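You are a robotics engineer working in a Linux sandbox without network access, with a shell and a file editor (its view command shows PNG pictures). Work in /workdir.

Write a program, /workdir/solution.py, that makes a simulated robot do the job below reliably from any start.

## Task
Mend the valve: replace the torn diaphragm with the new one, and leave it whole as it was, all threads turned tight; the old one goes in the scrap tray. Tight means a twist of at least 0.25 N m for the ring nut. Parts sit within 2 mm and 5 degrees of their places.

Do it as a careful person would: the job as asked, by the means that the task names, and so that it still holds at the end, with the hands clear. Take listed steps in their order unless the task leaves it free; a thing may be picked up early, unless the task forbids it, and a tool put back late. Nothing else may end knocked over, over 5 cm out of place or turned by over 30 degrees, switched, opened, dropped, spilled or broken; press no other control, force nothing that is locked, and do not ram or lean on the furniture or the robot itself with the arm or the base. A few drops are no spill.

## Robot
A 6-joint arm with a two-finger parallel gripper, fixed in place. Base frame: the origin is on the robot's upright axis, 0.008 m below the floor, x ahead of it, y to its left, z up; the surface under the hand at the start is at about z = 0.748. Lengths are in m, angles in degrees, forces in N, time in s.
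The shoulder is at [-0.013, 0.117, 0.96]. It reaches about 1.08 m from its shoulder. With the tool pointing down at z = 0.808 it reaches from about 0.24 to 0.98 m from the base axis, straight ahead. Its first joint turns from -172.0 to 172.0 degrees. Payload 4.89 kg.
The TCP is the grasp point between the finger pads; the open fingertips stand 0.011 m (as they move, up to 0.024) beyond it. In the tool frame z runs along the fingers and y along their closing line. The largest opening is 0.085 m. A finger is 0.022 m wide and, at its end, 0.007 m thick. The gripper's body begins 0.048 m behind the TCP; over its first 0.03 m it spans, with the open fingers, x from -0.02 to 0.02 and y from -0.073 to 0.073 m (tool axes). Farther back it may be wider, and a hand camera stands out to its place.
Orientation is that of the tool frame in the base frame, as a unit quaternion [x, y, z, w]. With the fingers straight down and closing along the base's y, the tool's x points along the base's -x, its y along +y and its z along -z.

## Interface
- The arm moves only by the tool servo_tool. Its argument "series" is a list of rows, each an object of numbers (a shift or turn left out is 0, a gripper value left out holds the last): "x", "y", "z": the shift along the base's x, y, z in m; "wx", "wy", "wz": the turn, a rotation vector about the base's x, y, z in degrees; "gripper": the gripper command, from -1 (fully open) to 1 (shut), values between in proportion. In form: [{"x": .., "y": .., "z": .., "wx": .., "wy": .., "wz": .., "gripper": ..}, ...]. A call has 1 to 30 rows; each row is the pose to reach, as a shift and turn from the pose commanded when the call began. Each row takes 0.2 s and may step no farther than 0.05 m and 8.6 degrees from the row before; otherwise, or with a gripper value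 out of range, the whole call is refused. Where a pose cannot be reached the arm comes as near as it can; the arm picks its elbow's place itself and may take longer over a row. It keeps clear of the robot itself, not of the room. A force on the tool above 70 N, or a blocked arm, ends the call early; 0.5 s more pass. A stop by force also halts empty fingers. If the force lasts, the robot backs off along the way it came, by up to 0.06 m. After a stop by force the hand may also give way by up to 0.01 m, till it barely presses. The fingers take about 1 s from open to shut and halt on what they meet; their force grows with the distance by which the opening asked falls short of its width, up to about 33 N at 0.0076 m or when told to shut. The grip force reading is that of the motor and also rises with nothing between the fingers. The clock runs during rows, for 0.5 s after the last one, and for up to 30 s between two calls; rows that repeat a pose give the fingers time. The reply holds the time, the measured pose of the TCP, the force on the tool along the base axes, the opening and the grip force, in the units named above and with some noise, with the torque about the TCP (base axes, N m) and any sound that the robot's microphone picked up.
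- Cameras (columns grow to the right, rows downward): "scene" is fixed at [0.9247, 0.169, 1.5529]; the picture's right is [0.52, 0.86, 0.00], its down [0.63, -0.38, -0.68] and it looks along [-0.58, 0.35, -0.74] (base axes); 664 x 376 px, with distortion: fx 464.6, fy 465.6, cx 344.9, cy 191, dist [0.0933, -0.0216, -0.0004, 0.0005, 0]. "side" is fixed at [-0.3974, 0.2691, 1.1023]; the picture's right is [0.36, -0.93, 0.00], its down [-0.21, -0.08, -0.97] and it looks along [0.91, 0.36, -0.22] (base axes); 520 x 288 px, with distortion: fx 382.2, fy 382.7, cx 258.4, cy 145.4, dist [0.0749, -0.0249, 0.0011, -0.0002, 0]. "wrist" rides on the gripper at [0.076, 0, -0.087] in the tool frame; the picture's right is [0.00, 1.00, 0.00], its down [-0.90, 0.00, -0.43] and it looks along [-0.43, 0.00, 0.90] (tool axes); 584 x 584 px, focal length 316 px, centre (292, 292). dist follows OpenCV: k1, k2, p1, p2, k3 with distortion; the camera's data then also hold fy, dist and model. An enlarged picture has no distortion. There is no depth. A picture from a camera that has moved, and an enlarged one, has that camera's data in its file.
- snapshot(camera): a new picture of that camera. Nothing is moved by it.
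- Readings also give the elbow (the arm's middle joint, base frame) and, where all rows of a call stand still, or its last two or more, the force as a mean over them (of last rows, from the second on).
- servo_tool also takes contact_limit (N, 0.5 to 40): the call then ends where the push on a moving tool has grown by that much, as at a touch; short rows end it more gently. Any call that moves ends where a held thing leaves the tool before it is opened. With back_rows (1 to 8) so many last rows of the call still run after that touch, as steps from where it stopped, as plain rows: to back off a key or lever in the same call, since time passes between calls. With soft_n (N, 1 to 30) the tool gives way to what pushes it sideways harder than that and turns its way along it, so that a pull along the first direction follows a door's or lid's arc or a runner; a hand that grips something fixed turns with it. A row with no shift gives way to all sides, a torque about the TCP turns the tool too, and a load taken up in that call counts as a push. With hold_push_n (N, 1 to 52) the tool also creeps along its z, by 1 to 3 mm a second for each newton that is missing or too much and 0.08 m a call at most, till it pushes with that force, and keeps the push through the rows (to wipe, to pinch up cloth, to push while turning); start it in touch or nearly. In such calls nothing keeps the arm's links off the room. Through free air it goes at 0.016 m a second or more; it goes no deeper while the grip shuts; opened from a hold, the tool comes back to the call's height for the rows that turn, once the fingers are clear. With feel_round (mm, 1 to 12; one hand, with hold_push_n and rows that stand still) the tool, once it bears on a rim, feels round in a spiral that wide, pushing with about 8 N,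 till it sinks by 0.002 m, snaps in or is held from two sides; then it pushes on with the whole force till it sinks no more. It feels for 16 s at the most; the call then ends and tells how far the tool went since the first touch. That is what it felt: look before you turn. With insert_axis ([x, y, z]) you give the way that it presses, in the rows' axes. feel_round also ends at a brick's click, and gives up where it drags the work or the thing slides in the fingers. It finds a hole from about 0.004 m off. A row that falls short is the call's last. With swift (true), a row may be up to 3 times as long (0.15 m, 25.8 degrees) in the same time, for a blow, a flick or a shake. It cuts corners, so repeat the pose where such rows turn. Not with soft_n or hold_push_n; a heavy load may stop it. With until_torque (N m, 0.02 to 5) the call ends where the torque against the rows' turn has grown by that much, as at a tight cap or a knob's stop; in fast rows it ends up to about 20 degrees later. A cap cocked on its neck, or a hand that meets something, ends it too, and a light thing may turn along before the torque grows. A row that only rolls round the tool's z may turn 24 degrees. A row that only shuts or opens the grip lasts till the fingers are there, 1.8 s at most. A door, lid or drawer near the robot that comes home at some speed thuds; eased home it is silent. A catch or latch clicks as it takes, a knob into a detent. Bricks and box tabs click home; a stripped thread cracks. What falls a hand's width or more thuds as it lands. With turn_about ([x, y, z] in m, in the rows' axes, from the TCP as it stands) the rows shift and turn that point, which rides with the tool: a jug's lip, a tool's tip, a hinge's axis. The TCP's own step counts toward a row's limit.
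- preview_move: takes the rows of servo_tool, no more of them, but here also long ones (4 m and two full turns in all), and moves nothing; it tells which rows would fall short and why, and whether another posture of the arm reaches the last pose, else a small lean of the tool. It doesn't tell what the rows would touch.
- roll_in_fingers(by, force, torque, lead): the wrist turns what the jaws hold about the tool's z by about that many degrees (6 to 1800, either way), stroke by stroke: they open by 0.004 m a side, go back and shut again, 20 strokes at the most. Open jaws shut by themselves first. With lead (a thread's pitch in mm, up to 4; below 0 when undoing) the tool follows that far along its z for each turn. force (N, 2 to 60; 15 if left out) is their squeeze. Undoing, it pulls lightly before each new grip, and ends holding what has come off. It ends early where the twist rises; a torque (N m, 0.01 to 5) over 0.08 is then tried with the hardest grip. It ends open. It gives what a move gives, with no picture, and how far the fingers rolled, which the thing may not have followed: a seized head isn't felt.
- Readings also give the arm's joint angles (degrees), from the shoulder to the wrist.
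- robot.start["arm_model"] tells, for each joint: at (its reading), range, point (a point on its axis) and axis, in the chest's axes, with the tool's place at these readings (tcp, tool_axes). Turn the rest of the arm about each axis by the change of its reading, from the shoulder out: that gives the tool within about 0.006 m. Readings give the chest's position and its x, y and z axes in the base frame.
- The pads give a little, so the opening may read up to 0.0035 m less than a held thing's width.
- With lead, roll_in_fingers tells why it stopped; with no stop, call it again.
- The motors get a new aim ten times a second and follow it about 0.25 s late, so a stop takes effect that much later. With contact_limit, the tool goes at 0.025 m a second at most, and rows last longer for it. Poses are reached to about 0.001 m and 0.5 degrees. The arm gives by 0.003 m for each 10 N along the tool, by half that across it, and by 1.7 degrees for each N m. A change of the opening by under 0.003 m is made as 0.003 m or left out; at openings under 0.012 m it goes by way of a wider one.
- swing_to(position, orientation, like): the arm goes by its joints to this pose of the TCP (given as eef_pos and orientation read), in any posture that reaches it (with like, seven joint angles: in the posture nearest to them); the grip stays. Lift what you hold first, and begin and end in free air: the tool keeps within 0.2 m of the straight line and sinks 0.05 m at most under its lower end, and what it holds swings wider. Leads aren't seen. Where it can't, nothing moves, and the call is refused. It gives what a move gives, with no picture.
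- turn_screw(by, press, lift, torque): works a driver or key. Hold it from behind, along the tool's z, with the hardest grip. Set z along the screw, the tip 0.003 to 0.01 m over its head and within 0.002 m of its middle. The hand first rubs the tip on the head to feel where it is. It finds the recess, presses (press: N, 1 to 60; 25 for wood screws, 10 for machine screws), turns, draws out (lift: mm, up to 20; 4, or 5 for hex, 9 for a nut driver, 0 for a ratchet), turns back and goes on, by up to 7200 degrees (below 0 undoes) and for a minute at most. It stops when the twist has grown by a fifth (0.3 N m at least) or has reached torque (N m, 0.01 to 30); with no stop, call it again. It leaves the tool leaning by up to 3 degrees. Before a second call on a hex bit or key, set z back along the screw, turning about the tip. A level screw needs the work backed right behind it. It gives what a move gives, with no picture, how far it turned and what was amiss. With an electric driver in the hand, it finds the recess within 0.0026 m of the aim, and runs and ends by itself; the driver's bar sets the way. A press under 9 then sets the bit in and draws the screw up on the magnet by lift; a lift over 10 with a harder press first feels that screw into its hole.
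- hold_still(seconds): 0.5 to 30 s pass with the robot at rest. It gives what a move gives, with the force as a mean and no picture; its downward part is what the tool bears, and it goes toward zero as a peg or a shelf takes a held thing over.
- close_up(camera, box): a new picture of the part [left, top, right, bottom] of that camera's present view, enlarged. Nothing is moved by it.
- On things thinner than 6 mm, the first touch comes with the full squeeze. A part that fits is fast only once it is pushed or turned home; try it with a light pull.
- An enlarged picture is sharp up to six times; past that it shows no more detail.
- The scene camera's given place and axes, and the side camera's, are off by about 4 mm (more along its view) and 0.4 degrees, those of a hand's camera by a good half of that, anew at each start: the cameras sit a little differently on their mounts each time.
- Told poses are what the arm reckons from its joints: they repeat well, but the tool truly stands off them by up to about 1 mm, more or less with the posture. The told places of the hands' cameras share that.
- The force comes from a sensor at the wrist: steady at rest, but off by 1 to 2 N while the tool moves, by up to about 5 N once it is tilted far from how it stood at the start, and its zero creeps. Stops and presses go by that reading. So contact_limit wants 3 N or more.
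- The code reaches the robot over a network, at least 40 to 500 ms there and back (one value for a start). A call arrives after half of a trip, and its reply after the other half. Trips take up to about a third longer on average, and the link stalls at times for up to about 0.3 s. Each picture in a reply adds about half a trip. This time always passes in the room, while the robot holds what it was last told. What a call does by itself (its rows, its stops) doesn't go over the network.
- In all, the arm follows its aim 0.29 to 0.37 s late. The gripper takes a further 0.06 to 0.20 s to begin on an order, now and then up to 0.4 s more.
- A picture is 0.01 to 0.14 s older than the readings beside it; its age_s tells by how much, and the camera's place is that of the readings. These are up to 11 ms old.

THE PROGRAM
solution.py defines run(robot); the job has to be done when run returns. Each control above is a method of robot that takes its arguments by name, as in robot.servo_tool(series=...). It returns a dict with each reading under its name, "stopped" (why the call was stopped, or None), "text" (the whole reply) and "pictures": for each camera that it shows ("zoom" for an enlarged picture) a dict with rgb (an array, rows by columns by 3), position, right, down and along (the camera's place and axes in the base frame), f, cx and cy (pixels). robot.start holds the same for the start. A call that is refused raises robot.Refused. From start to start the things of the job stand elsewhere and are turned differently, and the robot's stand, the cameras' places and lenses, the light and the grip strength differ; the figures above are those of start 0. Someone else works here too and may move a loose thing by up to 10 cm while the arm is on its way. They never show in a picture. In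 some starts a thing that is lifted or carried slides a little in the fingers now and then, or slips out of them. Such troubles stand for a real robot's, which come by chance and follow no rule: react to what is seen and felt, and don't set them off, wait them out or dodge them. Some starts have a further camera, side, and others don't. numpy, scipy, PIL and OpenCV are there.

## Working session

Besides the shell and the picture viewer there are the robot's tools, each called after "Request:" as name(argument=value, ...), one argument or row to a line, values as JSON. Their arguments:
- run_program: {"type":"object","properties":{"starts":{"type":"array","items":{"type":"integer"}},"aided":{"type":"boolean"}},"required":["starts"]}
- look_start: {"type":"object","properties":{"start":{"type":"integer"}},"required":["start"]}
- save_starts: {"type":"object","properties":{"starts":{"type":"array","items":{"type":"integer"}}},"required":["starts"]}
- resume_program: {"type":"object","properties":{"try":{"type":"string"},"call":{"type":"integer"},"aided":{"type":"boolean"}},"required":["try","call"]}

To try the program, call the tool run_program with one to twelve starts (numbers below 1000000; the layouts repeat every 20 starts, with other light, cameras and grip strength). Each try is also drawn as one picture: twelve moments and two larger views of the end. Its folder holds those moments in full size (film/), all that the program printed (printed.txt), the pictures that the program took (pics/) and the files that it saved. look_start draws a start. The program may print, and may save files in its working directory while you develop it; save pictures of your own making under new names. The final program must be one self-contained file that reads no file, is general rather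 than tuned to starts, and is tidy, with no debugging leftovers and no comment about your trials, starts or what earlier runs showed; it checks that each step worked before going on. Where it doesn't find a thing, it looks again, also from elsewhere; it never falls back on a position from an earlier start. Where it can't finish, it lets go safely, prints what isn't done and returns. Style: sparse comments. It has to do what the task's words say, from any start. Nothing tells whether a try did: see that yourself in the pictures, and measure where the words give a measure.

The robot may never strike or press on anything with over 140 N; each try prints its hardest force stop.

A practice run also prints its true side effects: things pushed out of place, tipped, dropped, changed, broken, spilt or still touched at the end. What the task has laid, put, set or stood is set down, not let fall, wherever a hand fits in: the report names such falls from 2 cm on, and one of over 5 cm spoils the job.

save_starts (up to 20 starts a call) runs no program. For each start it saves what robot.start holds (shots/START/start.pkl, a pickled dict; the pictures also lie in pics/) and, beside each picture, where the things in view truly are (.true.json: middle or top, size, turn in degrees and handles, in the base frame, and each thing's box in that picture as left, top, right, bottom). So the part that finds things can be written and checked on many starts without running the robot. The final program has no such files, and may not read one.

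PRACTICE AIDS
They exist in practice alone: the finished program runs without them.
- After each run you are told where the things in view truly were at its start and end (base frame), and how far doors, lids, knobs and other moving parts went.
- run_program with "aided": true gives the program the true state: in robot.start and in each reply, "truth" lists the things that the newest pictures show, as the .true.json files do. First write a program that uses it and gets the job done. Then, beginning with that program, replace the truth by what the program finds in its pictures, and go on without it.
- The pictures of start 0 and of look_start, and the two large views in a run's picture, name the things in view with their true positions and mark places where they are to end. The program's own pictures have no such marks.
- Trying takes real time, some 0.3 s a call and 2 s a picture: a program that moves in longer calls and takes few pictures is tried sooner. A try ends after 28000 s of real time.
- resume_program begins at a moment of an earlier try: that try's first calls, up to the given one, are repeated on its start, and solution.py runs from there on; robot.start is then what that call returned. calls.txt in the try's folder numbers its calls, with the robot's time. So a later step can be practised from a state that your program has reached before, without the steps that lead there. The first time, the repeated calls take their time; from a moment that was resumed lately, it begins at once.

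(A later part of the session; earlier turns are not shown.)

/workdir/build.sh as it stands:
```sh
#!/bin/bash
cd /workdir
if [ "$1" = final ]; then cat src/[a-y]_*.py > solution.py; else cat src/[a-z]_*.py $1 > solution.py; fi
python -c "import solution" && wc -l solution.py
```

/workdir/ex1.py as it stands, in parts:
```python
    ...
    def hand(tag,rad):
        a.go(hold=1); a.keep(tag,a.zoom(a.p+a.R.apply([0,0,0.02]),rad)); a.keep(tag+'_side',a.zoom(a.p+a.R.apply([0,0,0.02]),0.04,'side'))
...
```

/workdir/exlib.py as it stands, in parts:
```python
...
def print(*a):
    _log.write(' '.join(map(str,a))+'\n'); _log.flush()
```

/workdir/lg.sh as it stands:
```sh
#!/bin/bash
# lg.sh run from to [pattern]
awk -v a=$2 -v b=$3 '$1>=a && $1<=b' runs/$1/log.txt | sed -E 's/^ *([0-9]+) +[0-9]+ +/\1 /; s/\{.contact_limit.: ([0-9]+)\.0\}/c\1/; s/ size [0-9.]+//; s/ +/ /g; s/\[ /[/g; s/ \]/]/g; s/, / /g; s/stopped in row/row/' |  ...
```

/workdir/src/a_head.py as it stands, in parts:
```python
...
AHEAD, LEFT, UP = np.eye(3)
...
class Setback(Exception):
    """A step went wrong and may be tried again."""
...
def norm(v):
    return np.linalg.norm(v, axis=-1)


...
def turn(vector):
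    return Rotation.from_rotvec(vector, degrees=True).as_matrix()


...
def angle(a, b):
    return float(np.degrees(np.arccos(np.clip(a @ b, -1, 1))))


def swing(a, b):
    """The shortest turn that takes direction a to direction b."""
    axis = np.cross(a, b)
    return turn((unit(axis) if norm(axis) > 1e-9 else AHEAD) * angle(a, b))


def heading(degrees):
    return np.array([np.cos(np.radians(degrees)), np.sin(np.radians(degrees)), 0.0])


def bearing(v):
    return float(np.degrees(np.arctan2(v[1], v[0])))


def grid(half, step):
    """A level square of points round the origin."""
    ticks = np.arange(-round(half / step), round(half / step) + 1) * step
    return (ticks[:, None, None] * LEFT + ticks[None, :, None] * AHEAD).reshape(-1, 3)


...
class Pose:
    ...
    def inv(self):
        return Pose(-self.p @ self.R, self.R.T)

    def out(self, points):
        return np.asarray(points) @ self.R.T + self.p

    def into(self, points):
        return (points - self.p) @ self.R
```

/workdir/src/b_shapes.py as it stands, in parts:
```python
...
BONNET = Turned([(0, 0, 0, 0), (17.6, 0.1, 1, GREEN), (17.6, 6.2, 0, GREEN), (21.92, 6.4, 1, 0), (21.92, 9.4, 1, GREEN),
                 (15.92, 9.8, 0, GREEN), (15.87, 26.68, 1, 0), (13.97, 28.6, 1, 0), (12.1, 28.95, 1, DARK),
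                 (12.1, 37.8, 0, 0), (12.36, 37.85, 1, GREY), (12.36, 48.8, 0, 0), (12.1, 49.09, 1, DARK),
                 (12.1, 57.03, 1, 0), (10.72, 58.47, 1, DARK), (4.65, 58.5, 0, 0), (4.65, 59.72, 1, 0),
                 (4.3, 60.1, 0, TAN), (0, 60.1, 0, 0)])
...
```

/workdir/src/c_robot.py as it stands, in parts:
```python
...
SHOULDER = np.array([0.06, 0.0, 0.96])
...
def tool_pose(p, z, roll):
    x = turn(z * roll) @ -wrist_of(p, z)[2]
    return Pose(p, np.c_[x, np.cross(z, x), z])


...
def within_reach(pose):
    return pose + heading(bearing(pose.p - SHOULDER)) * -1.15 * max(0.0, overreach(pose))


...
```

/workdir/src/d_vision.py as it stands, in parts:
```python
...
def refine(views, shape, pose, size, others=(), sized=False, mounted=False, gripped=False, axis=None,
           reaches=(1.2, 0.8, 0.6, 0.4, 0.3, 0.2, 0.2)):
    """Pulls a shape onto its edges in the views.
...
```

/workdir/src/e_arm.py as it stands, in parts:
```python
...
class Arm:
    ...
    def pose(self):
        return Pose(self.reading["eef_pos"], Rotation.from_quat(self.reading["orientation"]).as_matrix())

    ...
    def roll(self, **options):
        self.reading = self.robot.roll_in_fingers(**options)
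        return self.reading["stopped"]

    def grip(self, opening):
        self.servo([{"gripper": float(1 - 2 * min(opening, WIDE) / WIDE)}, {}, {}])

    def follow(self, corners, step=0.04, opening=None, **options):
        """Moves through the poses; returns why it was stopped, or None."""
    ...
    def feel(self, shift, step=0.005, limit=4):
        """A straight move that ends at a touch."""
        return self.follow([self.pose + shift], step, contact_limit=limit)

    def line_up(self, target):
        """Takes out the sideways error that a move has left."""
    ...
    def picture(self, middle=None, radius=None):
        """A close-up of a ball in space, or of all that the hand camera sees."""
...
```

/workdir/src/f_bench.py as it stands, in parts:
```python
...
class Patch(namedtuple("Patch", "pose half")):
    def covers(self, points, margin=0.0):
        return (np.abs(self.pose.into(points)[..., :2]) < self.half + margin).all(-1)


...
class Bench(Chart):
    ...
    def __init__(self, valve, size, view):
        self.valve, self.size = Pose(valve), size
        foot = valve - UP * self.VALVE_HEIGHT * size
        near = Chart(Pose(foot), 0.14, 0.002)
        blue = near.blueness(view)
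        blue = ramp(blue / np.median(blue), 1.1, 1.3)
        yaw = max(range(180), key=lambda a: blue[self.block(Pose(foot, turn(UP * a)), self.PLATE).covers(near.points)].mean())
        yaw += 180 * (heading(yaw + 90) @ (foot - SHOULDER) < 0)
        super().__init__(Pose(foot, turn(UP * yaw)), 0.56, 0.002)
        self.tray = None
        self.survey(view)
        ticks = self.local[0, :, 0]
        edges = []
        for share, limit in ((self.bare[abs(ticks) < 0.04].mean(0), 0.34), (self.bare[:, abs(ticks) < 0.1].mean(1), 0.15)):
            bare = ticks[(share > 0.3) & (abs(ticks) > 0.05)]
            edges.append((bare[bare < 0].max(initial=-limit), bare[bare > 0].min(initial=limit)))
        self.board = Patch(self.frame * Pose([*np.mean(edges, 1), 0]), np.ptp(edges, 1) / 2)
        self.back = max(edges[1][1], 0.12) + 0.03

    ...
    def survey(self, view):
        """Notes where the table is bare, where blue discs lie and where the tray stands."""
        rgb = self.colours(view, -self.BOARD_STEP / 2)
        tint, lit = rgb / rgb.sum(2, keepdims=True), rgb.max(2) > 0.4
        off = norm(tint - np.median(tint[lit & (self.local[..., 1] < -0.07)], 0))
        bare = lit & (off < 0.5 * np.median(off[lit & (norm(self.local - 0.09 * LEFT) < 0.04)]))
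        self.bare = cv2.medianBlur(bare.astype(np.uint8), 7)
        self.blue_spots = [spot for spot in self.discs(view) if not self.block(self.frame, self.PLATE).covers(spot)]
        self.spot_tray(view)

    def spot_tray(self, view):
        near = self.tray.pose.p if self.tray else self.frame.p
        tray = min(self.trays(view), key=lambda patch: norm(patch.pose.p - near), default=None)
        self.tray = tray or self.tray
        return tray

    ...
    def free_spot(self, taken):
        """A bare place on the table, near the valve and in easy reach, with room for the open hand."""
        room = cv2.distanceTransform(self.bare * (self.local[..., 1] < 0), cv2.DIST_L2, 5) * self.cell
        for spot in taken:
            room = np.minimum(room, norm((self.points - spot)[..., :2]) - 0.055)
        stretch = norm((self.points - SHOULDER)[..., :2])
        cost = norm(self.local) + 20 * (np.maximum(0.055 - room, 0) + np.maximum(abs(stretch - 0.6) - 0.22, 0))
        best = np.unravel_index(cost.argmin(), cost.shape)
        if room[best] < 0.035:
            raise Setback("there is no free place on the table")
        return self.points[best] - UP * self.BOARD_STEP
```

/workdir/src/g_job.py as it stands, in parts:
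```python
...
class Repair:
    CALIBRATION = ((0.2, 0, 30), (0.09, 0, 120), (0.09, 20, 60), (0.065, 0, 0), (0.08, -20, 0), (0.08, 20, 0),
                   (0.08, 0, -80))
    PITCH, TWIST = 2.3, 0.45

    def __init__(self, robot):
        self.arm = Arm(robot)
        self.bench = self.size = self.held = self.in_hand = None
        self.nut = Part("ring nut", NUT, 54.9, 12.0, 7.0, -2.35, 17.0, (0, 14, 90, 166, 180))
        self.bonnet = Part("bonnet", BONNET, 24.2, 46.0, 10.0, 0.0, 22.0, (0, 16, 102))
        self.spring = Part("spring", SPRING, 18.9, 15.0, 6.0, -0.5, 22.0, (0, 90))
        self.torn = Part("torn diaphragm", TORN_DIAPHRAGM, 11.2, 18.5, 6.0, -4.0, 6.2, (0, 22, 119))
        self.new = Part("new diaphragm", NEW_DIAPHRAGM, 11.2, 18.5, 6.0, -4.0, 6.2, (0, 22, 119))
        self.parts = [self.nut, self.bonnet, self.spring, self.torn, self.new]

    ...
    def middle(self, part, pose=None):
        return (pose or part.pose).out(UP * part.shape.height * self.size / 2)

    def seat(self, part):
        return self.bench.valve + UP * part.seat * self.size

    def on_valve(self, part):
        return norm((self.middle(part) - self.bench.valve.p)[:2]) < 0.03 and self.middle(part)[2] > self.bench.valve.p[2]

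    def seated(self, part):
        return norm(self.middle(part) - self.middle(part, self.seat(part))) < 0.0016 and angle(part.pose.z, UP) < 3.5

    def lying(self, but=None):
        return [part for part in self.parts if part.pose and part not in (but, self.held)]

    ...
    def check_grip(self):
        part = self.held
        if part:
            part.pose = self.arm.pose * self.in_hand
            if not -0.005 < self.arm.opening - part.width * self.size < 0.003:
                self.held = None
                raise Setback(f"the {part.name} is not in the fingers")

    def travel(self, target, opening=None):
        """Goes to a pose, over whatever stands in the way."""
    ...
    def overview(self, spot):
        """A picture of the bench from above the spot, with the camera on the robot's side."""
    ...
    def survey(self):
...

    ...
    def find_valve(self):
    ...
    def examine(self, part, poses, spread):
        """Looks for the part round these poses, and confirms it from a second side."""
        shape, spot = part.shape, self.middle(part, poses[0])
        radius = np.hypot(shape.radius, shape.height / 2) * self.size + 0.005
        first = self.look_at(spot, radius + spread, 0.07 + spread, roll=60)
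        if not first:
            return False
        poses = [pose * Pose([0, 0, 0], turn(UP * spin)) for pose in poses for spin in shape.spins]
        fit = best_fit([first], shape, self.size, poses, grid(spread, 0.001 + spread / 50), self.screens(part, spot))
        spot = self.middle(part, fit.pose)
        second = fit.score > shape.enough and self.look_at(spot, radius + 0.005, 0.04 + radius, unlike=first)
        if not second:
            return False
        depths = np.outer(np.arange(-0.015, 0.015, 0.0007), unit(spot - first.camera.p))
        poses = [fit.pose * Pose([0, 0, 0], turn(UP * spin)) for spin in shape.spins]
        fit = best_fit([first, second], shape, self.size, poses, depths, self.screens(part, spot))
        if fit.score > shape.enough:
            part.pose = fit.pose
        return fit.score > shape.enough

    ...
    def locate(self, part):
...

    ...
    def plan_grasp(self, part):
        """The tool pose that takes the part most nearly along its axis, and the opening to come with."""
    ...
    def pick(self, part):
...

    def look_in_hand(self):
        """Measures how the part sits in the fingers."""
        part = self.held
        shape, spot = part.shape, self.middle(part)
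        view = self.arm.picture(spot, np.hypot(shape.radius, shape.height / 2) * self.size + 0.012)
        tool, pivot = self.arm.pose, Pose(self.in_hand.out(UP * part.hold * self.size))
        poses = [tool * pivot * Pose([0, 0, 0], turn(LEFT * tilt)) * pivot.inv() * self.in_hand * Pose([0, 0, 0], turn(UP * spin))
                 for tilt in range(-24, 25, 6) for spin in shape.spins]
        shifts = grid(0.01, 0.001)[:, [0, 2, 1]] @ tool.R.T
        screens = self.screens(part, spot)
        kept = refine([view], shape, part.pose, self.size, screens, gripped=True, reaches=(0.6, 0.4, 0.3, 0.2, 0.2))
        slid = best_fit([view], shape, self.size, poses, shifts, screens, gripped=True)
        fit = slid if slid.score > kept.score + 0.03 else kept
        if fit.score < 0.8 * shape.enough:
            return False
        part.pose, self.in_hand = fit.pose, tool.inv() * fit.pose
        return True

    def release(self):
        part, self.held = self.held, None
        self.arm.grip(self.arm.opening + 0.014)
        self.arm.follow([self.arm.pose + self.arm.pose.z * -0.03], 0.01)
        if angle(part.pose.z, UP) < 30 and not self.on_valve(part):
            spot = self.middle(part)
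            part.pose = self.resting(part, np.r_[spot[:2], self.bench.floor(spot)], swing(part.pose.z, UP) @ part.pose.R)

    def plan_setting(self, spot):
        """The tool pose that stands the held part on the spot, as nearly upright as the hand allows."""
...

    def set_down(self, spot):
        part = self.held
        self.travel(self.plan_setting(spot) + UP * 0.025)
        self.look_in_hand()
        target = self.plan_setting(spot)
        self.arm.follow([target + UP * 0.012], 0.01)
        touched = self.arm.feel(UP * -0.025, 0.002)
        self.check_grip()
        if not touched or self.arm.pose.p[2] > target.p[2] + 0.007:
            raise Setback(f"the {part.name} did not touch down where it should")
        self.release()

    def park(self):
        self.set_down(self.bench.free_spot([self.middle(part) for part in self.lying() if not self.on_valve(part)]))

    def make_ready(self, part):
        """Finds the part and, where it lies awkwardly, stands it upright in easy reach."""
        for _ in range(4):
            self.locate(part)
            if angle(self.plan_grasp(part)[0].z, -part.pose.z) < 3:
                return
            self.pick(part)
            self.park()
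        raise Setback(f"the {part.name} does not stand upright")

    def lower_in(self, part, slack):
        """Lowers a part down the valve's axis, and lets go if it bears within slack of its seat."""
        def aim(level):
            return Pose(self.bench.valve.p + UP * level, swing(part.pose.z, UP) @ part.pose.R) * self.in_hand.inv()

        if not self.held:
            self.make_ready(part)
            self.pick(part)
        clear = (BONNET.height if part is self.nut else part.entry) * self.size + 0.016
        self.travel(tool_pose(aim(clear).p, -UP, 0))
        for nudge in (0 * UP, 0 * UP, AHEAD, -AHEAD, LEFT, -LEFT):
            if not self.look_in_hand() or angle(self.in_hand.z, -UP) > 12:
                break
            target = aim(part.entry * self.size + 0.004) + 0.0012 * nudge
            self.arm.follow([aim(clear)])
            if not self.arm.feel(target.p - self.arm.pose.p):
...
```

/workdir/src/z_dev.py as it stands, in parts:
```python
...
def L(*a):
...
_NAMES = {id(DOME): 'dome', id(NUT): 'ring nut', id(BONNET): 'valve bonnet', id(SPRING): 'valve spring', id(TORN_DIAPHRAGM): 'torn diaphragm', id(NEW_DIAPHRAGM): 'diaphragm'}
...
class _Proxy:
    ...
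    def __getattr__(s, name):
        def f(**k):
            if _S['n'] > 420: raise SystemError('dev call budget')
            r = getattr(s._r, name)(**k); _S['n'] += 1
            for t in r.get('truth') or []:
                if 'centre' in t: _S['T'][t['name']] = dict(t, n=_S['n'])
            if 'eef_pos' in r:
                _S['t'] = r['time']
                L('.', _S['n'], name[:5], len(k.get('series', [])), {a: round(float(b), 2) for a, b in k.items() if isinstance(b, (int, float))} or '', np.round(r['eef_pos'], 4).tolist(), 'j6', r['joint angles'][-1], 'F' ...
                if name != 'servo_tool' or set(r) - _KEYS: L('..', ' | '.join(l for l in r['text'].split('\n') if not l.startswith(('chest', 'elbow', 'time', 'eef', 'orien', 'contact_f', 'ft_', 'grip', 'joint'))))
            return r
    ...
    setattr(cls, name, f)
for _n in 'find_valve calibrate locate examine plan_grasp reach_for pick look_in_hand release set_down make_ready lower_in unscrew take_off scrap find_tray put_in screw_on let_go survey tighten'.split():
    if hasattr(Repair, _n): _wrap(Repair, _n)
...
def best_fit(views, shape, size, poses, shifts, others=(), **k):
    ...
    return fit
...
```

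```bash
cd /workdir && cp -r src keep/src_009 && python - <<'E'
s=open('src/g_job.py').read()
def rep(a,b,n=1):
    global s
    assert s.count(a)>=1,a
    s=s.replace(a,b)
def between(a,b,new):
    global s
    i=s.index(a); j=s.index(b,i) if b else len(s)
    s=s[:i]+new+s[j:]
rep("self.bench = self.size = self.held = self.in_hand = None\n","self.bench = self.size = self.held = self.in_hand = None\n        self.tight = False\n")
rep("DIAPHRAGM, 11.2,","DIAPHRAGM, 11.0,")
rep("0.04 + radius, unlike=first)","0.075, unlike=first)")
rep("""        fit = best_fit([first, second], shape, self.size, poses, depths, self.screens(part, spot))
""","""        fit = best_fit([first, second], shape, self.size, poses, depths, self.screens(part, spot))
        if part is self.spring and angle(fit.pose.z, UP) < 10:
            fit = refine([first, second], shape, fit.pose, self.size, self.screens(part, spot), axis=UP)
""")
between("    def look_in_hand","    def release",'''    def look_in_hand(self):
        """Measures how the part sits in the fingers; the spring's coils are too alike to tell from one side."""
        part = self.held
        if part is self.spring:
            return True
        shape, spot = part.shape, self.middle(part)
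        view = self.arm.picture(spot, np.hypot(shape.radius, shape.height / 2) * self.size + 0.012)
        if part in (self.torn, self.new):
            view.squash = 1 - self.arm.opening / (part.width * self.size)
        tool, pivot = self.arm.pose, Pose(self.in_hand.out(UP * part.hold * self.size))
        poses = [tool * pivot * Pose([0, 0, 0], turn(LEFT * tilt)) * pivot.inv() * self.in_hand * Pose([0, 0, 0], turn(UP * spin))
                 for tilt in range(-24, 25, 6) for spin in shape.spins]
        shifts = grid(0.012, 0.001)[:, [0, 2, 1]] @ tool.R.T
        screens = self.screens(part, spot)
        kept = refine([view], shape, part.pose, self.size, screens, gripped=True, reaches=(0.6, 0.4, 0.3, 0.2, 0.2))
        slid = best_fit([view], shape, self.size, poses, shifts, screens, gripped=True)
        fit = slid if slid.score > kept.score + 0.03 else kept
        if fit.score < 0.8 * shape.enough:
            return False
        part.pose, self.in_hand = fit.pose, tool.inv() * fit.pose
        return True

''')
between("    def set_down",None,'''    def set_down(self, spot):
        part = self.held
        self.travel(within_reach(self.plan_setting(spot) + UP * 0.07))
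        self.look_in_hand()
        target = self.plan_setting(spot)
        touched = (self.arm.follow([target + UP * 0.01], 0.005, contact_limit=4) or self.arm.feel(UP * -0.035, 0.002))
        self.check_grip()
        if not touched or self.arm.pose.p[2] > target.p[2] + 0.012:
            raise Setback(f"the {part.name} did not touch down where it should")
        self.release()

    def park(self):
        self.set_down(self.bench.free_spot([self.middle(part) for part in self.lying() if not self.on_valve(part)]))

    def lower_in(self, part, slack):
        """Lowers the held part down the valve's axis until it bears within slack of its seat."""
        def aim(level):
            return Pose(centre + UP * level, swing(part.pose.z, UP) @ part.pose.R) * self.in_hand.inv()

        centre = self.bench.valve.p
        if part is self.spring:
            centre = centre + (self.middle(self.new) - centre) * [0.5, 0.5, 0]
        clear = (BONNET.height if part is self.nut else part.entry) * self.size + 0.016
        self.travel(tool_pose(aim(clear).p, -UP, 0))
        for nudge in (0 * UP, 0 * UP, AHEAD, -AHEAD, LEFT, -LEFT):
            if not self.look_in_hand() or angle(self.in_hand.z, -UP) > 12:
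                break
            target = aim(part.entry * self.size + 0.004) + 0.0012 * nudge
            self.arm.follow([aim(clear)])
            if not self.arm.feel(target.p - self.arm.pose.p):
                self.arm.line_up(target)
                self.arm.feel(UP * ((part.seat - part.entry) * self.size - 0.012), 0.002)
            self.check_grip()
            if part.pose.p[2] - self.seat(part).p[2] < slack * self.size:
                return
            self.arm.feel(UP * (aim(clear).p[2] - self.arm.pose.p[2]), limit=20)
            self.check_grip()
        raise Setback(f"the {part.name} does not go in")

    def let_go(self):
        """Sets down what is held and draws the open hand back."""
        if self.held:
            try:
                self.survey()
                return self.park()
            except Setback:
                if self.held:
                    self.arm.feel(UP * -0.35)
                    return self.release()
        self.arm.grip(self.arm.opening + 0.014)
        self.arm.follow([within_reach(self.arm.pose + self.arm.pose.z * -0.04)], 0.01)

    # ---- what is to hold after each step

    def handy(self, part):
        return angle(self.plan_grasp(part)[0].z, -part.pose.z) < 3

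    def removed(self, part):
        return not self.on_valve(part)

    def scrapped(self, part):
        tray = self.removed(part) and self.bench.spot_tray(self.arm.picture())
        return tray and tray.covers(self.middle(part), -0.018) and part.pose.p[2] < tray.pose.p[2]

    def tightened(self, part):
        return self.tight and self.seated(part)

    # ---- the steps

    def set_aside(self, part):
        self.pick(part)
        self.park()

    def unscrew(self):
        for _ in range(3):
            self.arm.roll(by=-1800, force=30, torque=1.5, lead=-1000 * self.PITCH * self.size)
            if self.arm.opening < self.nut.width * self.size + 0.003:
                return
        raise Setback("the ring nut does not come off")

    def scrap(self, part):
        self.pick(part)
        self.set_down(self.find_tray().pose.p - UP * 0.014)

    def find_tray(self):
        for side in (0, -0.2, 0.2, 0):
            if self.bench.tray:
                known = self.bench.tray.pose.p
                self.travel(within_reach(tool_pose(known + UP * 0.09 + 0.03 * heading(bearing(known - SHOULDER)), -UP, 0)))
                tray = self.bench.spot_tray(self.arm.picture())
                if tray and norm(tray.pose.p - known) < 0.025:
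                    return tray
            self.bench.spot_tray(self.overview(self.bench.frame.out(AHEAD * side)))
        raise Setback("the scrap tray was not found")

    def put_in(self, part):
        if not self.handy(part):
            return self.set_aside(part)
        self.pick(part)
        self.lower_in(part, 10 if part is self.spring else 3)
        self.release()
        part.pose = Pose(self.seat(part).p, part.pose.R)

    def screw_on(self, nut):
        if not self.handy(nut):
            return self.set_aside(nut)
        self.pick(nut)
        self.lower_in(nut, 11)
        self.held = None
        for _ in range(3):
            self.tight = self.arm.roll(by=1800, force=20, torque=self.TWIST, lead=1000 * self.PITCH * self.size)
            if self.tight:
                break
        nut.pose = self.arm.pose * self.in_hand
        self.let_go()

    def achieve(self, part, goal, action):
        """Looks at the part and acts on it, over again until the goal is seen to hold."""
        trouble = Setback(f"the {part.name} is not as it should be")
        for tries_left in range(self.TRIES, -1, -1):
            try:
                self.locate(part)
                if goal(part):
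                    return
                if tries_left:
                    action(part)
            except self.troubles as error:
                trouble = error
                self.let_go()
        raise trouble

    def steps(self):
        return [("lay the new diaphragm ready", self.new, self.handy, self.set_aside),
                ("take off the ring nut", self.nut, self.removed, self.set_aside),
                ("take off the bonnet", self.bonnet, self.removed, self.set_aside),
                ("take out the spring", self.spring, self.removed, self.set_aside),
                ("put the torn diaphragm in the scrap tray", self.torn, self.scrapped, self.scrap),
                ("put in the new diaphragm", self.new, self.seated, self.put_in),
                ("put in the spring", self.spring, self.seated, self.put_in),
                ("put on the bonnet", self.bonnet, self.seated, self.put_in),
                ("screw the ring nut tight", self.nut, self.tightened, self.screw_on),
                ("check the scrap tray", self.torn, self.scrapped, self.scrap)]


def run(robot):
    repair = Repair(robot)
    steps = repair.steps()
    try:
        repair.find_valve()
        while steps:
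            repair.survey()
            repair.achieve(*steps[0][1:])
            steps.pop(0)
        repair.survey()
    except repair.troubles as trouble:
        print(f"Stopped: {trouble}. Not done: {'; '.join(step[0] for step in steps)}.")
        return
    print("The valve is mended and the torn diaphragm is in the scrap tray.")
''')
rep("PITCH, TWIST = 2.3, 0.45","PITCH, TWIST, TRIES = 2.3, 0.45, 5")
rep("        self.arm = Arm(robot)\n","        self.arm, self.troubles = Arm(robot), (Setback, robot.Refused)\n")
open('src/g_job.py','w').write(s)

s=open('src/f_bench.py').read()
rep("""        off = norm(tint - np.median(tint[lit & (self.local[..., 1] < -0.07)], 0))
        bare = lit & (off < 0.5 * np.median(off[lit & (norm(self.local - 0.09 * LEFT) < 0.04)]))
""","""        if self.tints is None:
            self.tints = [np.median(tint[lit & area], 0)
                          for area in (self.local[..., 1] < -0.07, norm(self.local - 0.09 * LEFT) < 0.04)]
        table, board = self.tints
        bare = lit & (norm(tint - table) < 0.5 * norm(board - table))
""")
rep("self.tray = None\n        self.survey","self.tray = self.tints = None\n        self.survey")
rep("cv2.distanceTransform(self.bare * (self.local[..., 1] < 0), cv2.DIST_L2, 5) * self.cell","cv2.distanceTransform(self.bare * usable, cv2.DIST_L2, 5) * self.cell")
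rep('''with room for the open hand."""
''','''with room for the open hand."""
        usable = (self.local[..., 1] < 0) & ~self.board.covers(self.points)
''')
open('src/f_bench.py','w').write(s)

s=open('src/z_dev.py').read()
rep("make_ready lower_in unscrew take_off scrap","achieve lower_in unscrew set_aside scrap")
rep("> 420","> 520")
rep("""                if name != 'servo_tool' or""","""                rep = _S['rep']; t = rep and rep.held and _S['T'].get(_NAMES[id(rep.held.shape)])
                if t and t['n'] == _S['n']:
                    T = Pose(r['eef_pos'], Rotation.from_quat(r['orientation']).as_matrix()); c = T.into(np.array(t['centre'])) * 1000
                    if _S.get('c') is not None and norm(c - _S['c']) > 1.9: L('!S slide', rep.held.name, c - _S['c'], 'tilt', t['tilt'], 'tool %.0f' % angle(T.z, -UP))
                    _S['c'] = c
                if not (rep and rep.held): _S['c'] = None
                if name != 'servo_tool' or""")
open('src/z_dev.py','w').write(s)
E
./build.sh
```

```text
1295 solution.py
```

Request:
run_program(
  starts=[0,3,6,13],
  aided=true,
)

```text
start 0: the program ran to its end; ended at 765 s after 274 calls; force stops 0; side effects: none; picture: runs/010_start0/film.png
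truly, at the start (base frame, m): diaphragm middle [0.659, 0.49, 0.766], turned 24.0 degrees; valve bonnet middle [0.428, 0.557, 0.846], turned 2.0 degrees; ring nut middle [0.428, 0.557, 0.823], turned 2.0 degrees; scrap tray top [0.229, 0.57, 0.762], turned 2.0 degrees; sprinkler valve body middle [0.428, 0.557, 0.79], turned 2.0 degrees; scrap tray middle [0.229, 0.57, 0.767], turned 2.0 degrees; valve repair board middle [0.427, 0.596, 0.753], turned 2.0 degrees
truly, at the end (base frame, m): diaphragm middle [0.427, 0.557, 0.825], turned 26.0 degrees; valve bonnet middle [0.427, 0.557, 0.846], turned -12.0 degrees; ring nut middle [0.427, 0.557, 0.823], turned 2.0 degrees; torn diaphragm middle [0.228, 0.57, 0.775], turned 17.0 degrees; scrap tray top [0.229, 0.571, 0.762], turned 2.0 degrees; sprinkler valve body middle [0.427, 0.557, 0.79], turned -18.0 degrees; valve repair board middle [0.427, 0.596, 0.753], turned 2.0 degrees; scrap tray middle [0.229, 0.571, 0.767], turned 2.0 degrees; valve leaflet middle [0.303, 0.884, 0.881], turned -7.0 degrees
The valve is mended and the torn diaphragm is in the scrap tray.

start 3: the program ran to its end; ended at 672 s after 283 calls; force stops 0; side effects: none; picture: runs/010_start3/film.png
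truly, at the start (base frame, m): diaphragm middle [0.779, 0.649, 0.757], turned -117.0 degrees; valve bonnet middle [0.622, 0.632, 0.844], turned -1.0 degrees; ring nut middle [0.622, 0.632, 0.818], turned -1.0 degrees; scrap tray top [0.423, 0.653, 0.746], turned -1.0 degrees
truly, at the end (base frame, m): diaphragm middle [0.623, 0.631, 0.82], turned 91.0 degrees; valve spring middle [0.623, 0.631, 0.821], turned -5.0 degrees; valve bonnet middle [0.726, 0.478, 0.768], turned -8.0 degrees; ring nut middle [0.512, 0.516, 0.744], turned 0.0 degrees; torn diaphragm middle [0.424, 0.653, 0.761], turned 12.0 degrees; scrap tray top [0.423, 0.653, 0.746], turned -1.0 degrees; sprinkler valve body middle [0.622, 0.632, 0.779], turned -1.0 degrees; valve repair board middle [0.623, 0.669, 0.737], turned -1.0 degrees; scrap tray middle [0.423, 0.653, 0.753], turned -1.0 degrees; valve leaflet middle [0.691, 0.956, 0.865], turned 7.0 degrees
! 275 the bonnet is not in the fingers
! 671 the spring is not as it should be
Stopped: the spring is not as it should be. Not done: put in the spring; put on the bonnet; screw the ring nut tight; check the scrap tray.

start 6: the program ran to its end; ended at 659 s after 243 calls; force stops 0; side effects: none; picture: runs/010_start6/film.png
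truly, at the start (base frame, m): diaphragm middle [0.573, 0.469, 0.745], turned -41.0 degrees; valve bonnet middle [0.395, 0.564, 0.836], turned 6.0 degrees; ring nut middle [0.395, 0.564, 0.811], turned 6.0 degrees; scrap tray top [0.174, 0.56, 0.744], turned 6.0 degrees; sprinkler valve body middle [0.395, 0.564, 0.775], turned 6.0 degrees; valve repair board middle [0.391, 0.603, 0.735], turned 6.0 degrees; scrap tray middle [0.174, 0.56, 0.75], turned 6.0 degrees
truly, at the end (base frame, m): diaphragm middle [0.396, 0.564, 0.813], turned -37.0 degrees; valve bonnet middle [0.396, 0.564, 0.836], turned -1.0 degrees; ring nut middle [0.395, 0.564, 0.811], turned -9.0 degrees; torn diaphragm middle [0.175, 0.56, 0.758], turned 25.0 degrees; scrap tray top [0.174, 0.56, 0.744], turned 6.0 degrees; sprinkler valve body middle [0.395, 0.564, 0.775], turned -4.0 degrees; valve repair board middle [0.391, 0.603, 0.735], turned 6.0 degrees; scrap tray middle [0.174, 0.56, 0.75], turned 6.0 degrees; valve leaflet middle [0.349, 0.899, 0.863], turned 5.0 degrees
The valve is mended and the torn diaphragm is in the scrap tray.

start 13: the program ran to its end; ended at 643 s after 269 calls; force stops 0; side effects: none; picture: runs/010_start13/film.png
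truly, at the start (base frame, m): diaphragm middle [0.821, 0.725, 0.755], turned 161.0 degrees; valve bonnet middle [0.555, 0.71, 0.832], turned 5.0 degrees; ring nut middle [0.555, 0.71, 0.808], turned 5.0 degrees; scrap tray top [0.36, 0.714, 0.745], turned 5.0 degrees; canning lid middle [-0.147, 0.768, 0.939], turned 85.0 degrees; jar sealer head middle [-0.216, 0.503, 1.011], slid to 0.0002 (shut 0.0, open 0.034); new plum jam jar middle [-0.147, 0.768, 0.887], turned 85.0 degrees; scrap tray middle [0.36, 0.714, 0.751], turned 5.0 degrees; jar sealer pump middle [-0.253, 0.61, 0.982], slid to -0.0 (shut 0.0, open 0.038); jar sealer middle [-0.229, 0.545, 0.957], turned 95.0 degrees; canning lid middle [-0.155, 0.867, 0.939], turned 85.0 degrees; new apple sauce jar middle [-0.155, 0.867, 0.887], turned 85.0 degrees
truly, at the end (base frame, m): diaphragm middle [0.556, 0.71, 0.81], turned 153.0 degrees; valve bonnet middle [0.555, 0.71, 0.832], turned -4.0 degrees; ring nut middle [0.555, 0.71, 0.808], turned -31.0 degrees; torn diaphragm middle [0.36, 0.714, 0.759], turned 16.0 degrees; scrap tray top [0.36, 0.714, 0.745], turned 5.0 degrees; sprinkler valve body middle [0.555, 0.71, 0.774], turned -11.0 degrees; valve repair board middle [0.552, 0.751, 0.737], turned 5.0 degrees; scrap tray middle [0.36, 0.714, 0.751], turned 5.0 degrees
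truly, parts that move: jar sealer head slides from 0 (shut) to 34 (open) mm: 0.2 at the start, 0.2 to 0.2 on the way, 0.2 at the end; jar sealer pump slides from 0 (shut) to 38 (open) mm: -0 at the start, -0 to -0 on the way, -0 at the end
! 60 the new diaphragm is not in the fingers
The valve is mended and the torn diaphragm is in the scrap tray.
```

```bash
cd /workdir && for r in 0 6 13; do echo == $r; t=$(grep '> screw_on' runs/010_start$r/log.txt | head -1 | awk '{print $1}'); ./lg.sh 010_start$r $((t+12)) 2000 . 230 | head -$([ $r = 0 ] && echo 48 || echo 19); done
```

```text
== 0
620 . 248 servo 14 [0.4277 0.5574 0.9165] j6 0.1 F [-0.6 0.4 -0.4] Tz -0.01 w 0.0549 31.2 
620 .. mean force: [-0.2 1.07 -0.61]
620 > look_in_hand
620 * 53 hand ring nut 1 score 0.78 at [-0.44 0.56 76.91] tilt 0.2 err [-0.2 0.49 0.47] 0 
620 * in hand True [-0.28 0.05 24.77] [-0.07 -0.17] -> [-0.21 0.01 23.34] [0.13 -0.2] err [-0.18 0.51 0.42] 0
622 . 250 servo 3 [0.4287 0.5567 0.9154] j6 0.0 F [0.6 1.1 -0.5] Tz -0.01 w 0.0549 31.9 
622 .. mean force: [0.54 1.02 -0.84]
626 . 251 servo 13 c4 [0.428 0.5565 0.8607] j6 0.1 F [0.6 1.3 -0.1] Tz 0.01 w 0.0549 31.4 
626 .. mean force: [0.81 1.41 -0.34]
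627 . 252 servo 3 [0.428 0.5565 0.8608] j6 0.1 F [1.0 1.2 -0.3] Tz 0.01 w 0.0549 31.3 
627 .. mean force: [0.98 1.41 -0.28]
629 . 253 servo 3 [0.428 0.5565 0.8608] j6 0.1 F [0.9 1.4 -0.3] Tz 0.01 w 0.0549 31.7 
629 .. mean force: [0.98 1.43 -0.23]
630 . 254 servo 3 [0.4284 0.5572 0.8606] j6 0.1 F [0.7 1.8 -1.0] Tz 0.01 w 0.0549 31.2 
630 .. mean force: [0.85 1.73 -1.06]
632 . 255 servo 3 [0.4284 0.5572 0.8606] j6 0.1 F [0.8 1.6 -0.9] Tz 0.01 w 0.0549 31.1 
632 .. mean force: [0.85 1.7 -1.1]
633 . 256 servo 3 [0.4269 0.5571 0.8607] j6 0.1 F [0.3 1.1 -1.4] Tz 0.0 w 0.0549 32.0 
633 .. mean force: [0.2 1.1 -1.27]
636 . 257 servo 18 c4 [0.4275 0.557 0.8457] j6 0.1 F [0.1 -0.2 0.4] Tz 0.0 w 0.0549 31.4 row 10: TOUCH 
636 .. row 10: the force on the tool changed by as much as was asked; the commanded pose now lies on the row's line as far along as the tool got
702 . 258 roll_ 0 {'by': 1800.0 'force': 20.0 'torque': 0.45 'lead': 2.29} [0.4277 0.5575 0.8408] j6 149.7 F [0.8 0.4 -0.8] Tz -0.01 w 0.0687 0.1 
702 .. mean force: [0.81 0.45 -0.68] | fingers rolled: 1050.0 | strokes: 7
738 . 259 roll_ 0 {'by': 1800.0 'force': 20.0 'torque': 0.45 'lead': 2.29} [0.4272 0.5575 0.8398] j6 10.0 F [0.8 0.8 -0.7] Tz -0.01 w 0.0684 0.0 the twist at the wrist rose to the torque asked for 
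738 .. mean force: [0.75 0.82 -0.88] | fingers rolled: 181.0 | strokes: 4 | stopped: the twist at the wrist rose to the torque asked for
738 > let_go
740 . 260 servo 3 [0.4272 0.5575 0.8398] j6 10.0 F [1.0 0.7 -0.7] Tz -0.02 w 0.0825 0.1 
740 .. mean force: [0.79 0.88 -0.9]
742 . 261 servo 6 [0.4276 0.5565 0.8799] j6 9.9 F [0.0 1.7 -0.7] Tz -0.02 w 0.0825 0.0 
742 .. mean force: [-0.19 1.32 -0.77]
742 > locate ring nut
742 > examine ring nut
745 . 262 servo 9 [0.4274 0.5583 0.9076] j6 60.0 F [0.4 0.9 -0.7] Tz -0.03 w 0.0852 0.0 
745 .. mean force: [-0.05 0.99 -0.44]
745 * 54 fit ring nut 1 score 0.83 at [-1.23 0.4 -2.53] tilt 0.1 err [-0. 0.35 0.03] 0 
749 . 264 servo 10 [0.4266 0.5575 0.8979] j6 -0.1 F [0.4 1.2 -0.1] Tz -0.01 w 0.0852 0.0 
749 .. mean force: [0.25 1.3 -0.16]
749 * 55 fit ring nut 2 score 0.82 at [-1.33 0.47 -2.18] tilt 0.1 err [-0.1 0.43 0.38] 0 
749 > survey
752 . 266 servo 8 [0.4292 0.5069 1.0501] j6 -49.5 F [-0.6 1.2 -0.9] Tz -0.03 w 0.0852 0.0 
752 .. mean force: [-0.53 0.68 -0.83]
752 > achieve torn diaphragm
752 > locate torn diaphragm
752 > examine torn diaphragm
756 . 268 servo 14 [0.227 0.5699 0.8575] j6 60.3 F [0.6 1.1 -0.6] Tz -0.02 w 0.0852 0.2 
756 .. mean force: [0.16 1.44 -0.46]
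756 * 56 fit torn diaphragm 1 score 0.75 at [-200.84 13.18 -54.17] tilt 0.1 err [-0.64 0.13 0.07] 0 
760 . 270 servo 10 [0.2275 0.5705 0.8501] j6 -0.1 F [-0.7 1.6 -0.4] Tz -0.01 w 0.0852 0.2 
== 6
536 . 216 servo 3 [0.4097 0.4488 0.7545] j6 -0.1 F [0.0 0.1 0.5] Tz -0.01 w 0.0596 36.5 
536 .. mean force: [-0.04 -0.06 0.4]
538 . 217 servo 5 c20 [0.4094 0.4488 0.766] j6 -0.1 F [-0.3 0.2 -0.5] Tz -0.02 w 0.0596 36.0 
538 .. mean force: [-0.19 0.28 -0.49]
538 > lower_in ring nut
542 . 218 servo 14 [0.3961 0.5637 0.9096] j6 0.0 F [-0.3 0.2 -0.1] Tz -0.02 w 0.0596 35.8 
542 .. mean force: [-0.19 0.56 -0.21]
542 > look_in_hand
542 * 50 hand ring nut 1 score 0.74 at [0.84 -0.41 82.34] tilt 0.5 err [0.37 -0.37 0.75] 0 
542 * in hand True [-0.27 0.16 24.47] [0.32 0.28] -> [-0.21 -0.17 23.91] [0.47 -0.07] err [0.37 -0.37 0.76] 0
544 . 220 servo 3 [0.3953 0.5639 0.9083] j6 -0.1 F [0.5 0.0 -0.4] Tz -0.02 w 0.0596 36.7 
544 .. mean force: [0.39 0.16 -0.31]
548 . 221 servo 14 c4 [0.3954 0.5649 0.8489] j6 -0.1 F [0.1 0.0 0.4] Tz 0.0 w 0.0596 36.1 
548 .. mean force: [0.03 0.13 -0.12]
549 . 222 servo 3 [0.3954 0.5649 0.8491] j6 -0.1 F [0.3 0.2 0.1] Tz 0.0 w 0.0596 36.4 
549 .. mean force: [0.03 0.16 0.06]
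551 . 223 servo 3 [0.3958 0.5635 0.8489] j6 -0.2 F [-0.2 0.5 -0.4] Tz -0.01 w 0.0596 36.3 
551 .. mean force: [-0.18 0.4 -0.28]
552 . 224 servo 3 [0.3951 0.5642 0.8488] j6 -0.1 F [-0.1 0.5 -0.4] Tz 0.0 w 0.0596 35.8 
== 13
525 . 242 servo 3 [0.4564 0.5849 0.7579] j6 -0.1 F [-0.3 0.5 0.3] Tz 0.02 w 0.0561 30.5 
525 .. mean force: [-0.29 0.46 0.32]
527 . 243 servo 5 c20 [0.4563 0.5848 0.7687] j6 -0.1 F [-0.5 0.4 -0.3] Tz 0.02 w 0.0561 30.2 
527 .. mean force: [-0.46 0.23 -0.25]
527 > lower_in ring nut
531 . 244 servo 16 [0.5554 0.7098 0.9037] j6 0.2 F [-0.1 0.3 0.4] Tz 0.02 w 0.0561 30.7 
531 .. mean force: [-0.35 0.21 0.5]
531 > look_in_hand
531 * 52 hand ring nut 1 score 0.74 at [0.23 -0.67 78.34] tilt 0.2 err [-0.59 0.54 0.68] 0 
531 * in hand True [0.07 0.85 25.41] [-0.24 -0.09] -> [0.17 -0.1 24.49] [0.13 -0.14] err [-0.59 0.54 0.69] 0
533 . 246 servo 3 [0.5558 0.7108 0.903] j6 0.1 F [-0.8 0.4 0.2] Tz 0.01 w 0.0561 30.1 
533 .. mean force: [-0.49 0.45 -0.02]
537 . 247 servo 14 c4 [0.5545 0.7106 0.8465] j6 0.1 F [-0.8 0.5 0.1] Tz -0.01 w 0.0561 30.6 
537 .. mean force: [-0.54 0.22 0.09]
538 . 248 servo 3 [0.5556 0.7101 0.8465] j6 0.1 F [-0.6 0.3 -0.4] Tz 0.02 w 0.0561 30.2 
538 .. mean force: [-0.67 0.18 -0.26]
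539 . 249 servo 3 [0.5556 0.7101 0.8465] j6 0.1 F [-0.9 0.2 -0.3] Tz 0.02 w 0.0561 30.1 
539 .. mean force: [-0.64 0.2 -0.21]
541 . 250 servo 3 [0.5548 0.7107 0.8466] j6 0.1 F [0.3 -0.4 -0.3] Tz 0.02 w 0.0561 29.8 
```

View /workdir/runs/010_start0/film.png

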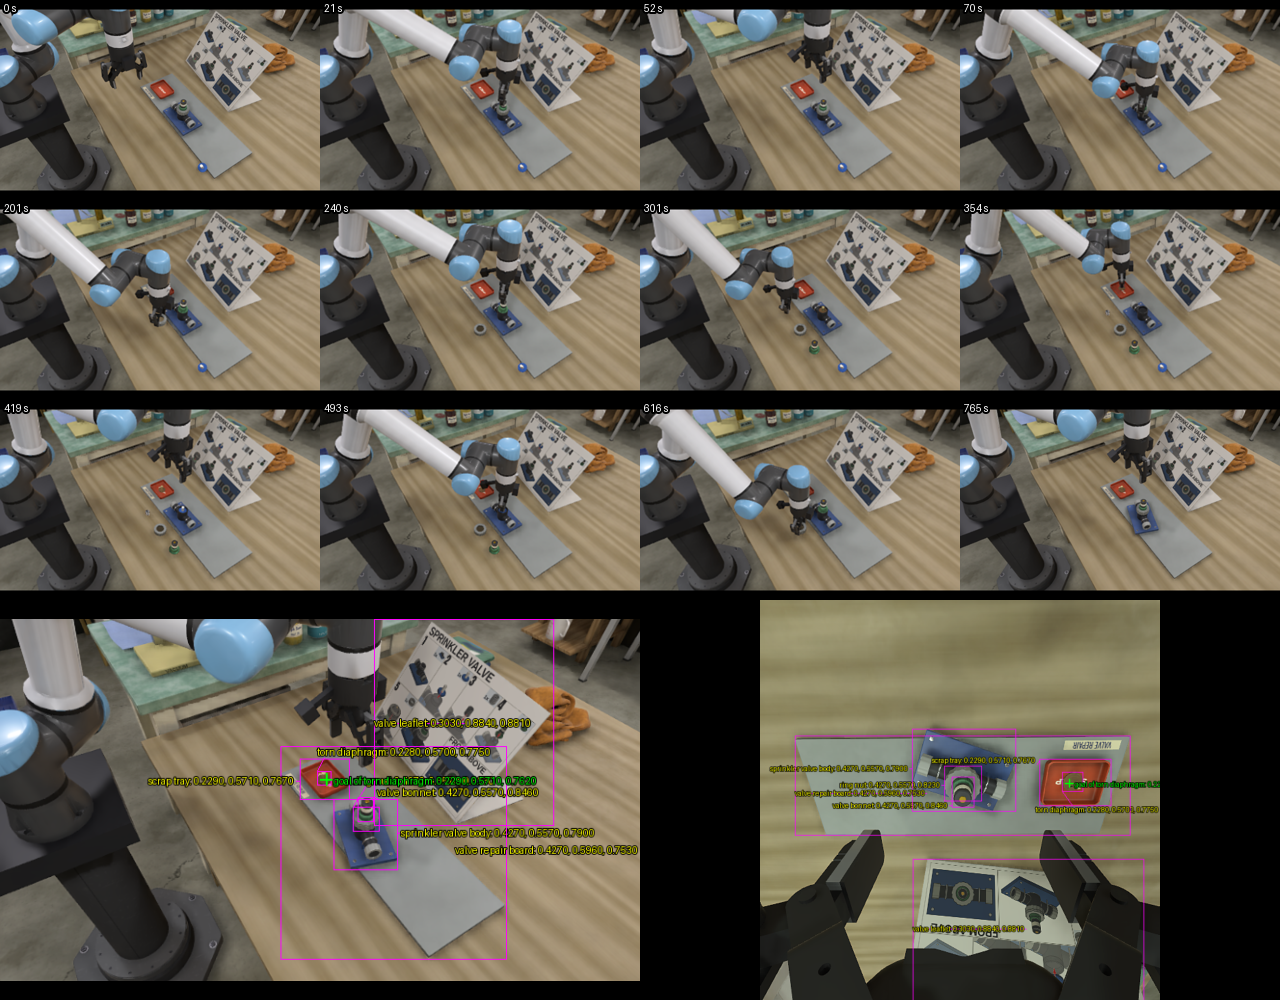

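```bash
cd /workdir && sed -i 's/| grep -E "\${4:-.}"/| grep -vE "\\.\\. (mean force: [^|]*$|row )" | grep -E "${4:-.}"/' lg.sh && ./lg.sh 010_start13 48 110 '\*|!|servo .* (c[0-9]|w 0.0[0-3])' 170 | head -32; echo; ./lg.sh 010_start3 268 330 '\*|!|servo .* (c[0-9]|w 0.0[0-3])' 170 | head -24
```

```text
48 . 30 servo 10 c6 [0.8114 0.718 0.7739] j6 -2.1 F [-0.1 -0.1 0.2] Tz 0.04 w 0.0314 0.1 
50 . 31 servo 3 [0.8114 0.718 0.774] j6 -2.1 F [-0.2 0.4 -0.2] Tz 0.0 w 0.0092 31.2 
52 . 32 servo 5 c20 [0.8115 0.7179 0.7858] j6 -2.1 F [-0.2 0.1 -1.0] Tz 0.02 w 0.0092 30.9 
56 . 33 servo 17 [0.5556 0.586 0.8351] j6 1.1 F [0.3 0.7 -0.2] Tz 0.02 w 0.0092 30.8 
56 * 14 hand diaphragm 1 score 0.60 at [9.31 -117.56 2.16] tilt 0.6 err [-0.61 -0.37 0.27] 0 
56 * in hand True [12.53 -0.07 32.02] [-38.3 -0.23] -> [13.08 -0.25 31.33] [-37.7 0.06] err [-0.66 -0.33 0.29] 0
60 . 35 servo 15 c4 [0.5566 0.5853 0.7829] j6 1.0 F [-0.5 0.0 -0.3] Tz 0.01 w 0.0 21.4 row 14: TOUCH 
60 !S slide new diaphragm [11.26 0.69 13.68] tilt 1 tool 41
60 !! set_down Setback('the new diaphragm is not in the fingers')
62 . 36 servo 3 [0.5565 0.5854 0.783] j6 1.0 F [-0.4 0.6 -0.1] Tz -0.02 w 0.0139 0.1 
64 . 37 servo 7 [0.536 0.5694 0.8126] j6 1.0 F [0.2 0.2 -0.8] Tz -0.01 w 0.0139 0.1 
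67 * 15 fit diaphragm 1 score 0.45 at [7.2 -115.41 -59.71] tilt 1.0 err [-3.36 1.74 8.4] 0 
70 * 16 fit diaphragm 2 score 0.71 at [11.43 -117.06 -68.95] tilt 0.1 err [0.63 0.14 -0.84] 0 
78 * 17 fit ring nut 1 score 0.84 at [0.07 -0.12 -2.35] tilt 0.2 err [0.3 0.08 -0.02] 0 
81 * 18 fit ring nut 2 score 0.82 at [-0.06 -0.14 -2.2] tilt 0.2 err [0.18 0.06 0.14] 0 
93 . 54 servo 9 c6 [0.5551 0.7106 0.8237] j6 0.0 F [-0.3 -0.6 0.0] Tz 0.0 w 0.0766 0.0 

270 . 85 servo 10 c6 [0.6222 0.631 0.8729] j6 -0.2 F [-0.1 0.0 0.5] Tz 0.01 w 0.0484 0.1 
272 . 86 servo 3 [0.6222 0.631 0.8731] j6 -0.2 F [-0.2 0.0 0.8] Tz 0.01 w 0.0279 25.4 
275 . 87 servo 9 c20 [0.622 0.6307 0.906] j6 -0.2 F [-0.6 0.4 0.1] Tz -0.01 w 0.0 11.3 row 9: the held thing left the tool 
275 !! pick Setback('the bonnet is not in the fingers')
277 . 88 servo 3 [0.622 0.6307 0.9059] j6 -0.2 F [-0.7 0.3 0.1] Tz -0.01 w 0.0141 0.1 
279 . 89 servo 7 [0.6221 0.6309 0.9459] j6 -0.2 F [-0.5 0.6 0.0] Tz -0.01 w 0.0141 0.1 
282 * 24 fit valve bonnet 1 score 0.28 at [-8.3 6.72 29.59] tilt 1.6 err [-8.59 4.9 28.6] 0 
284 * 25 fit valve bonnet 1 score 0.77 at [0.76 -0.15 0.04] tilt 0.0 err [-0.12 -1.18 -0.93] 0 
289 * 26 fit valve bonnet 2 score 0.77 at [0.74 -0.13 0.09] tilt 0.1 err [-0.15 -1.16 -0.89] 0 
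294 . 97 servo 9 c6 [0.6228 0.6307 0.8731] j6 0.1 F [-0.3 0.7 0.5] Tz 0.01 w 0.048 0.0 
296 . 98 servo 3 [0.6227 0.6308 0.8732] j6 0.1 F [-0.7 0.9 0.5] Tz 0.01 w 0.0275 26.2 
299 . 99 servo 9 c20 [0.6228 0.6308 0.9055] j6 0.1 F [-0.4 0.5 -1.4] Tz -0.01 w 0.0275 25.7 
303 . 100 servo 15 [0.7262 0.4768 0.867] j6 -3.3 F [-0.4 0.5 -1.0] Tz 0.01 w 0.0275 25.8 
303 * 27 hand valve bonnet 1 score 0.74 at [104.12 -154.28 -5.96] tilt 0.4 err [0.42 -1.21 -0.93] 0 
303 * in hand True [0.09 -0.16 64.79] [-0.2 0.23] -> [-0.07 -0.3 64.74] [-0.27 0.17] err [0.42 -1.21 -0.94] 0
307 . 102 servo 15 c4 [0.7259 0.4769 0.8069] j6 -2.7 F [-0.2 0.4 -0.9] Tz 0.0 w 0.0275 26.0 
310 . 103 servo 20 c4 [0.726 0.4769 0.7965] j6 -2.7 F [-0.3 0.3 0.5] Tz 0.02 w 0.0275 25.7 row 8: TOUCH 
317 * 28 fit valve bonnet 1 score 0.76 at [104.1 -154.23 -76.67] tilt 0.1 err [0.21 -1.24 -1.65] 0 
321 * 29 fit valve bonnet 2 score 0.75 at [104.14 -154.37 -77.04] tilt 0.1 err [0.32 -1.36 -2.02] 0 
329 * 30 fit valve spring 1 score 0.58 at [1.27 0.64 -0.51] tilt 0.7 err [1.4 -1.56 -1.34] 0 
```

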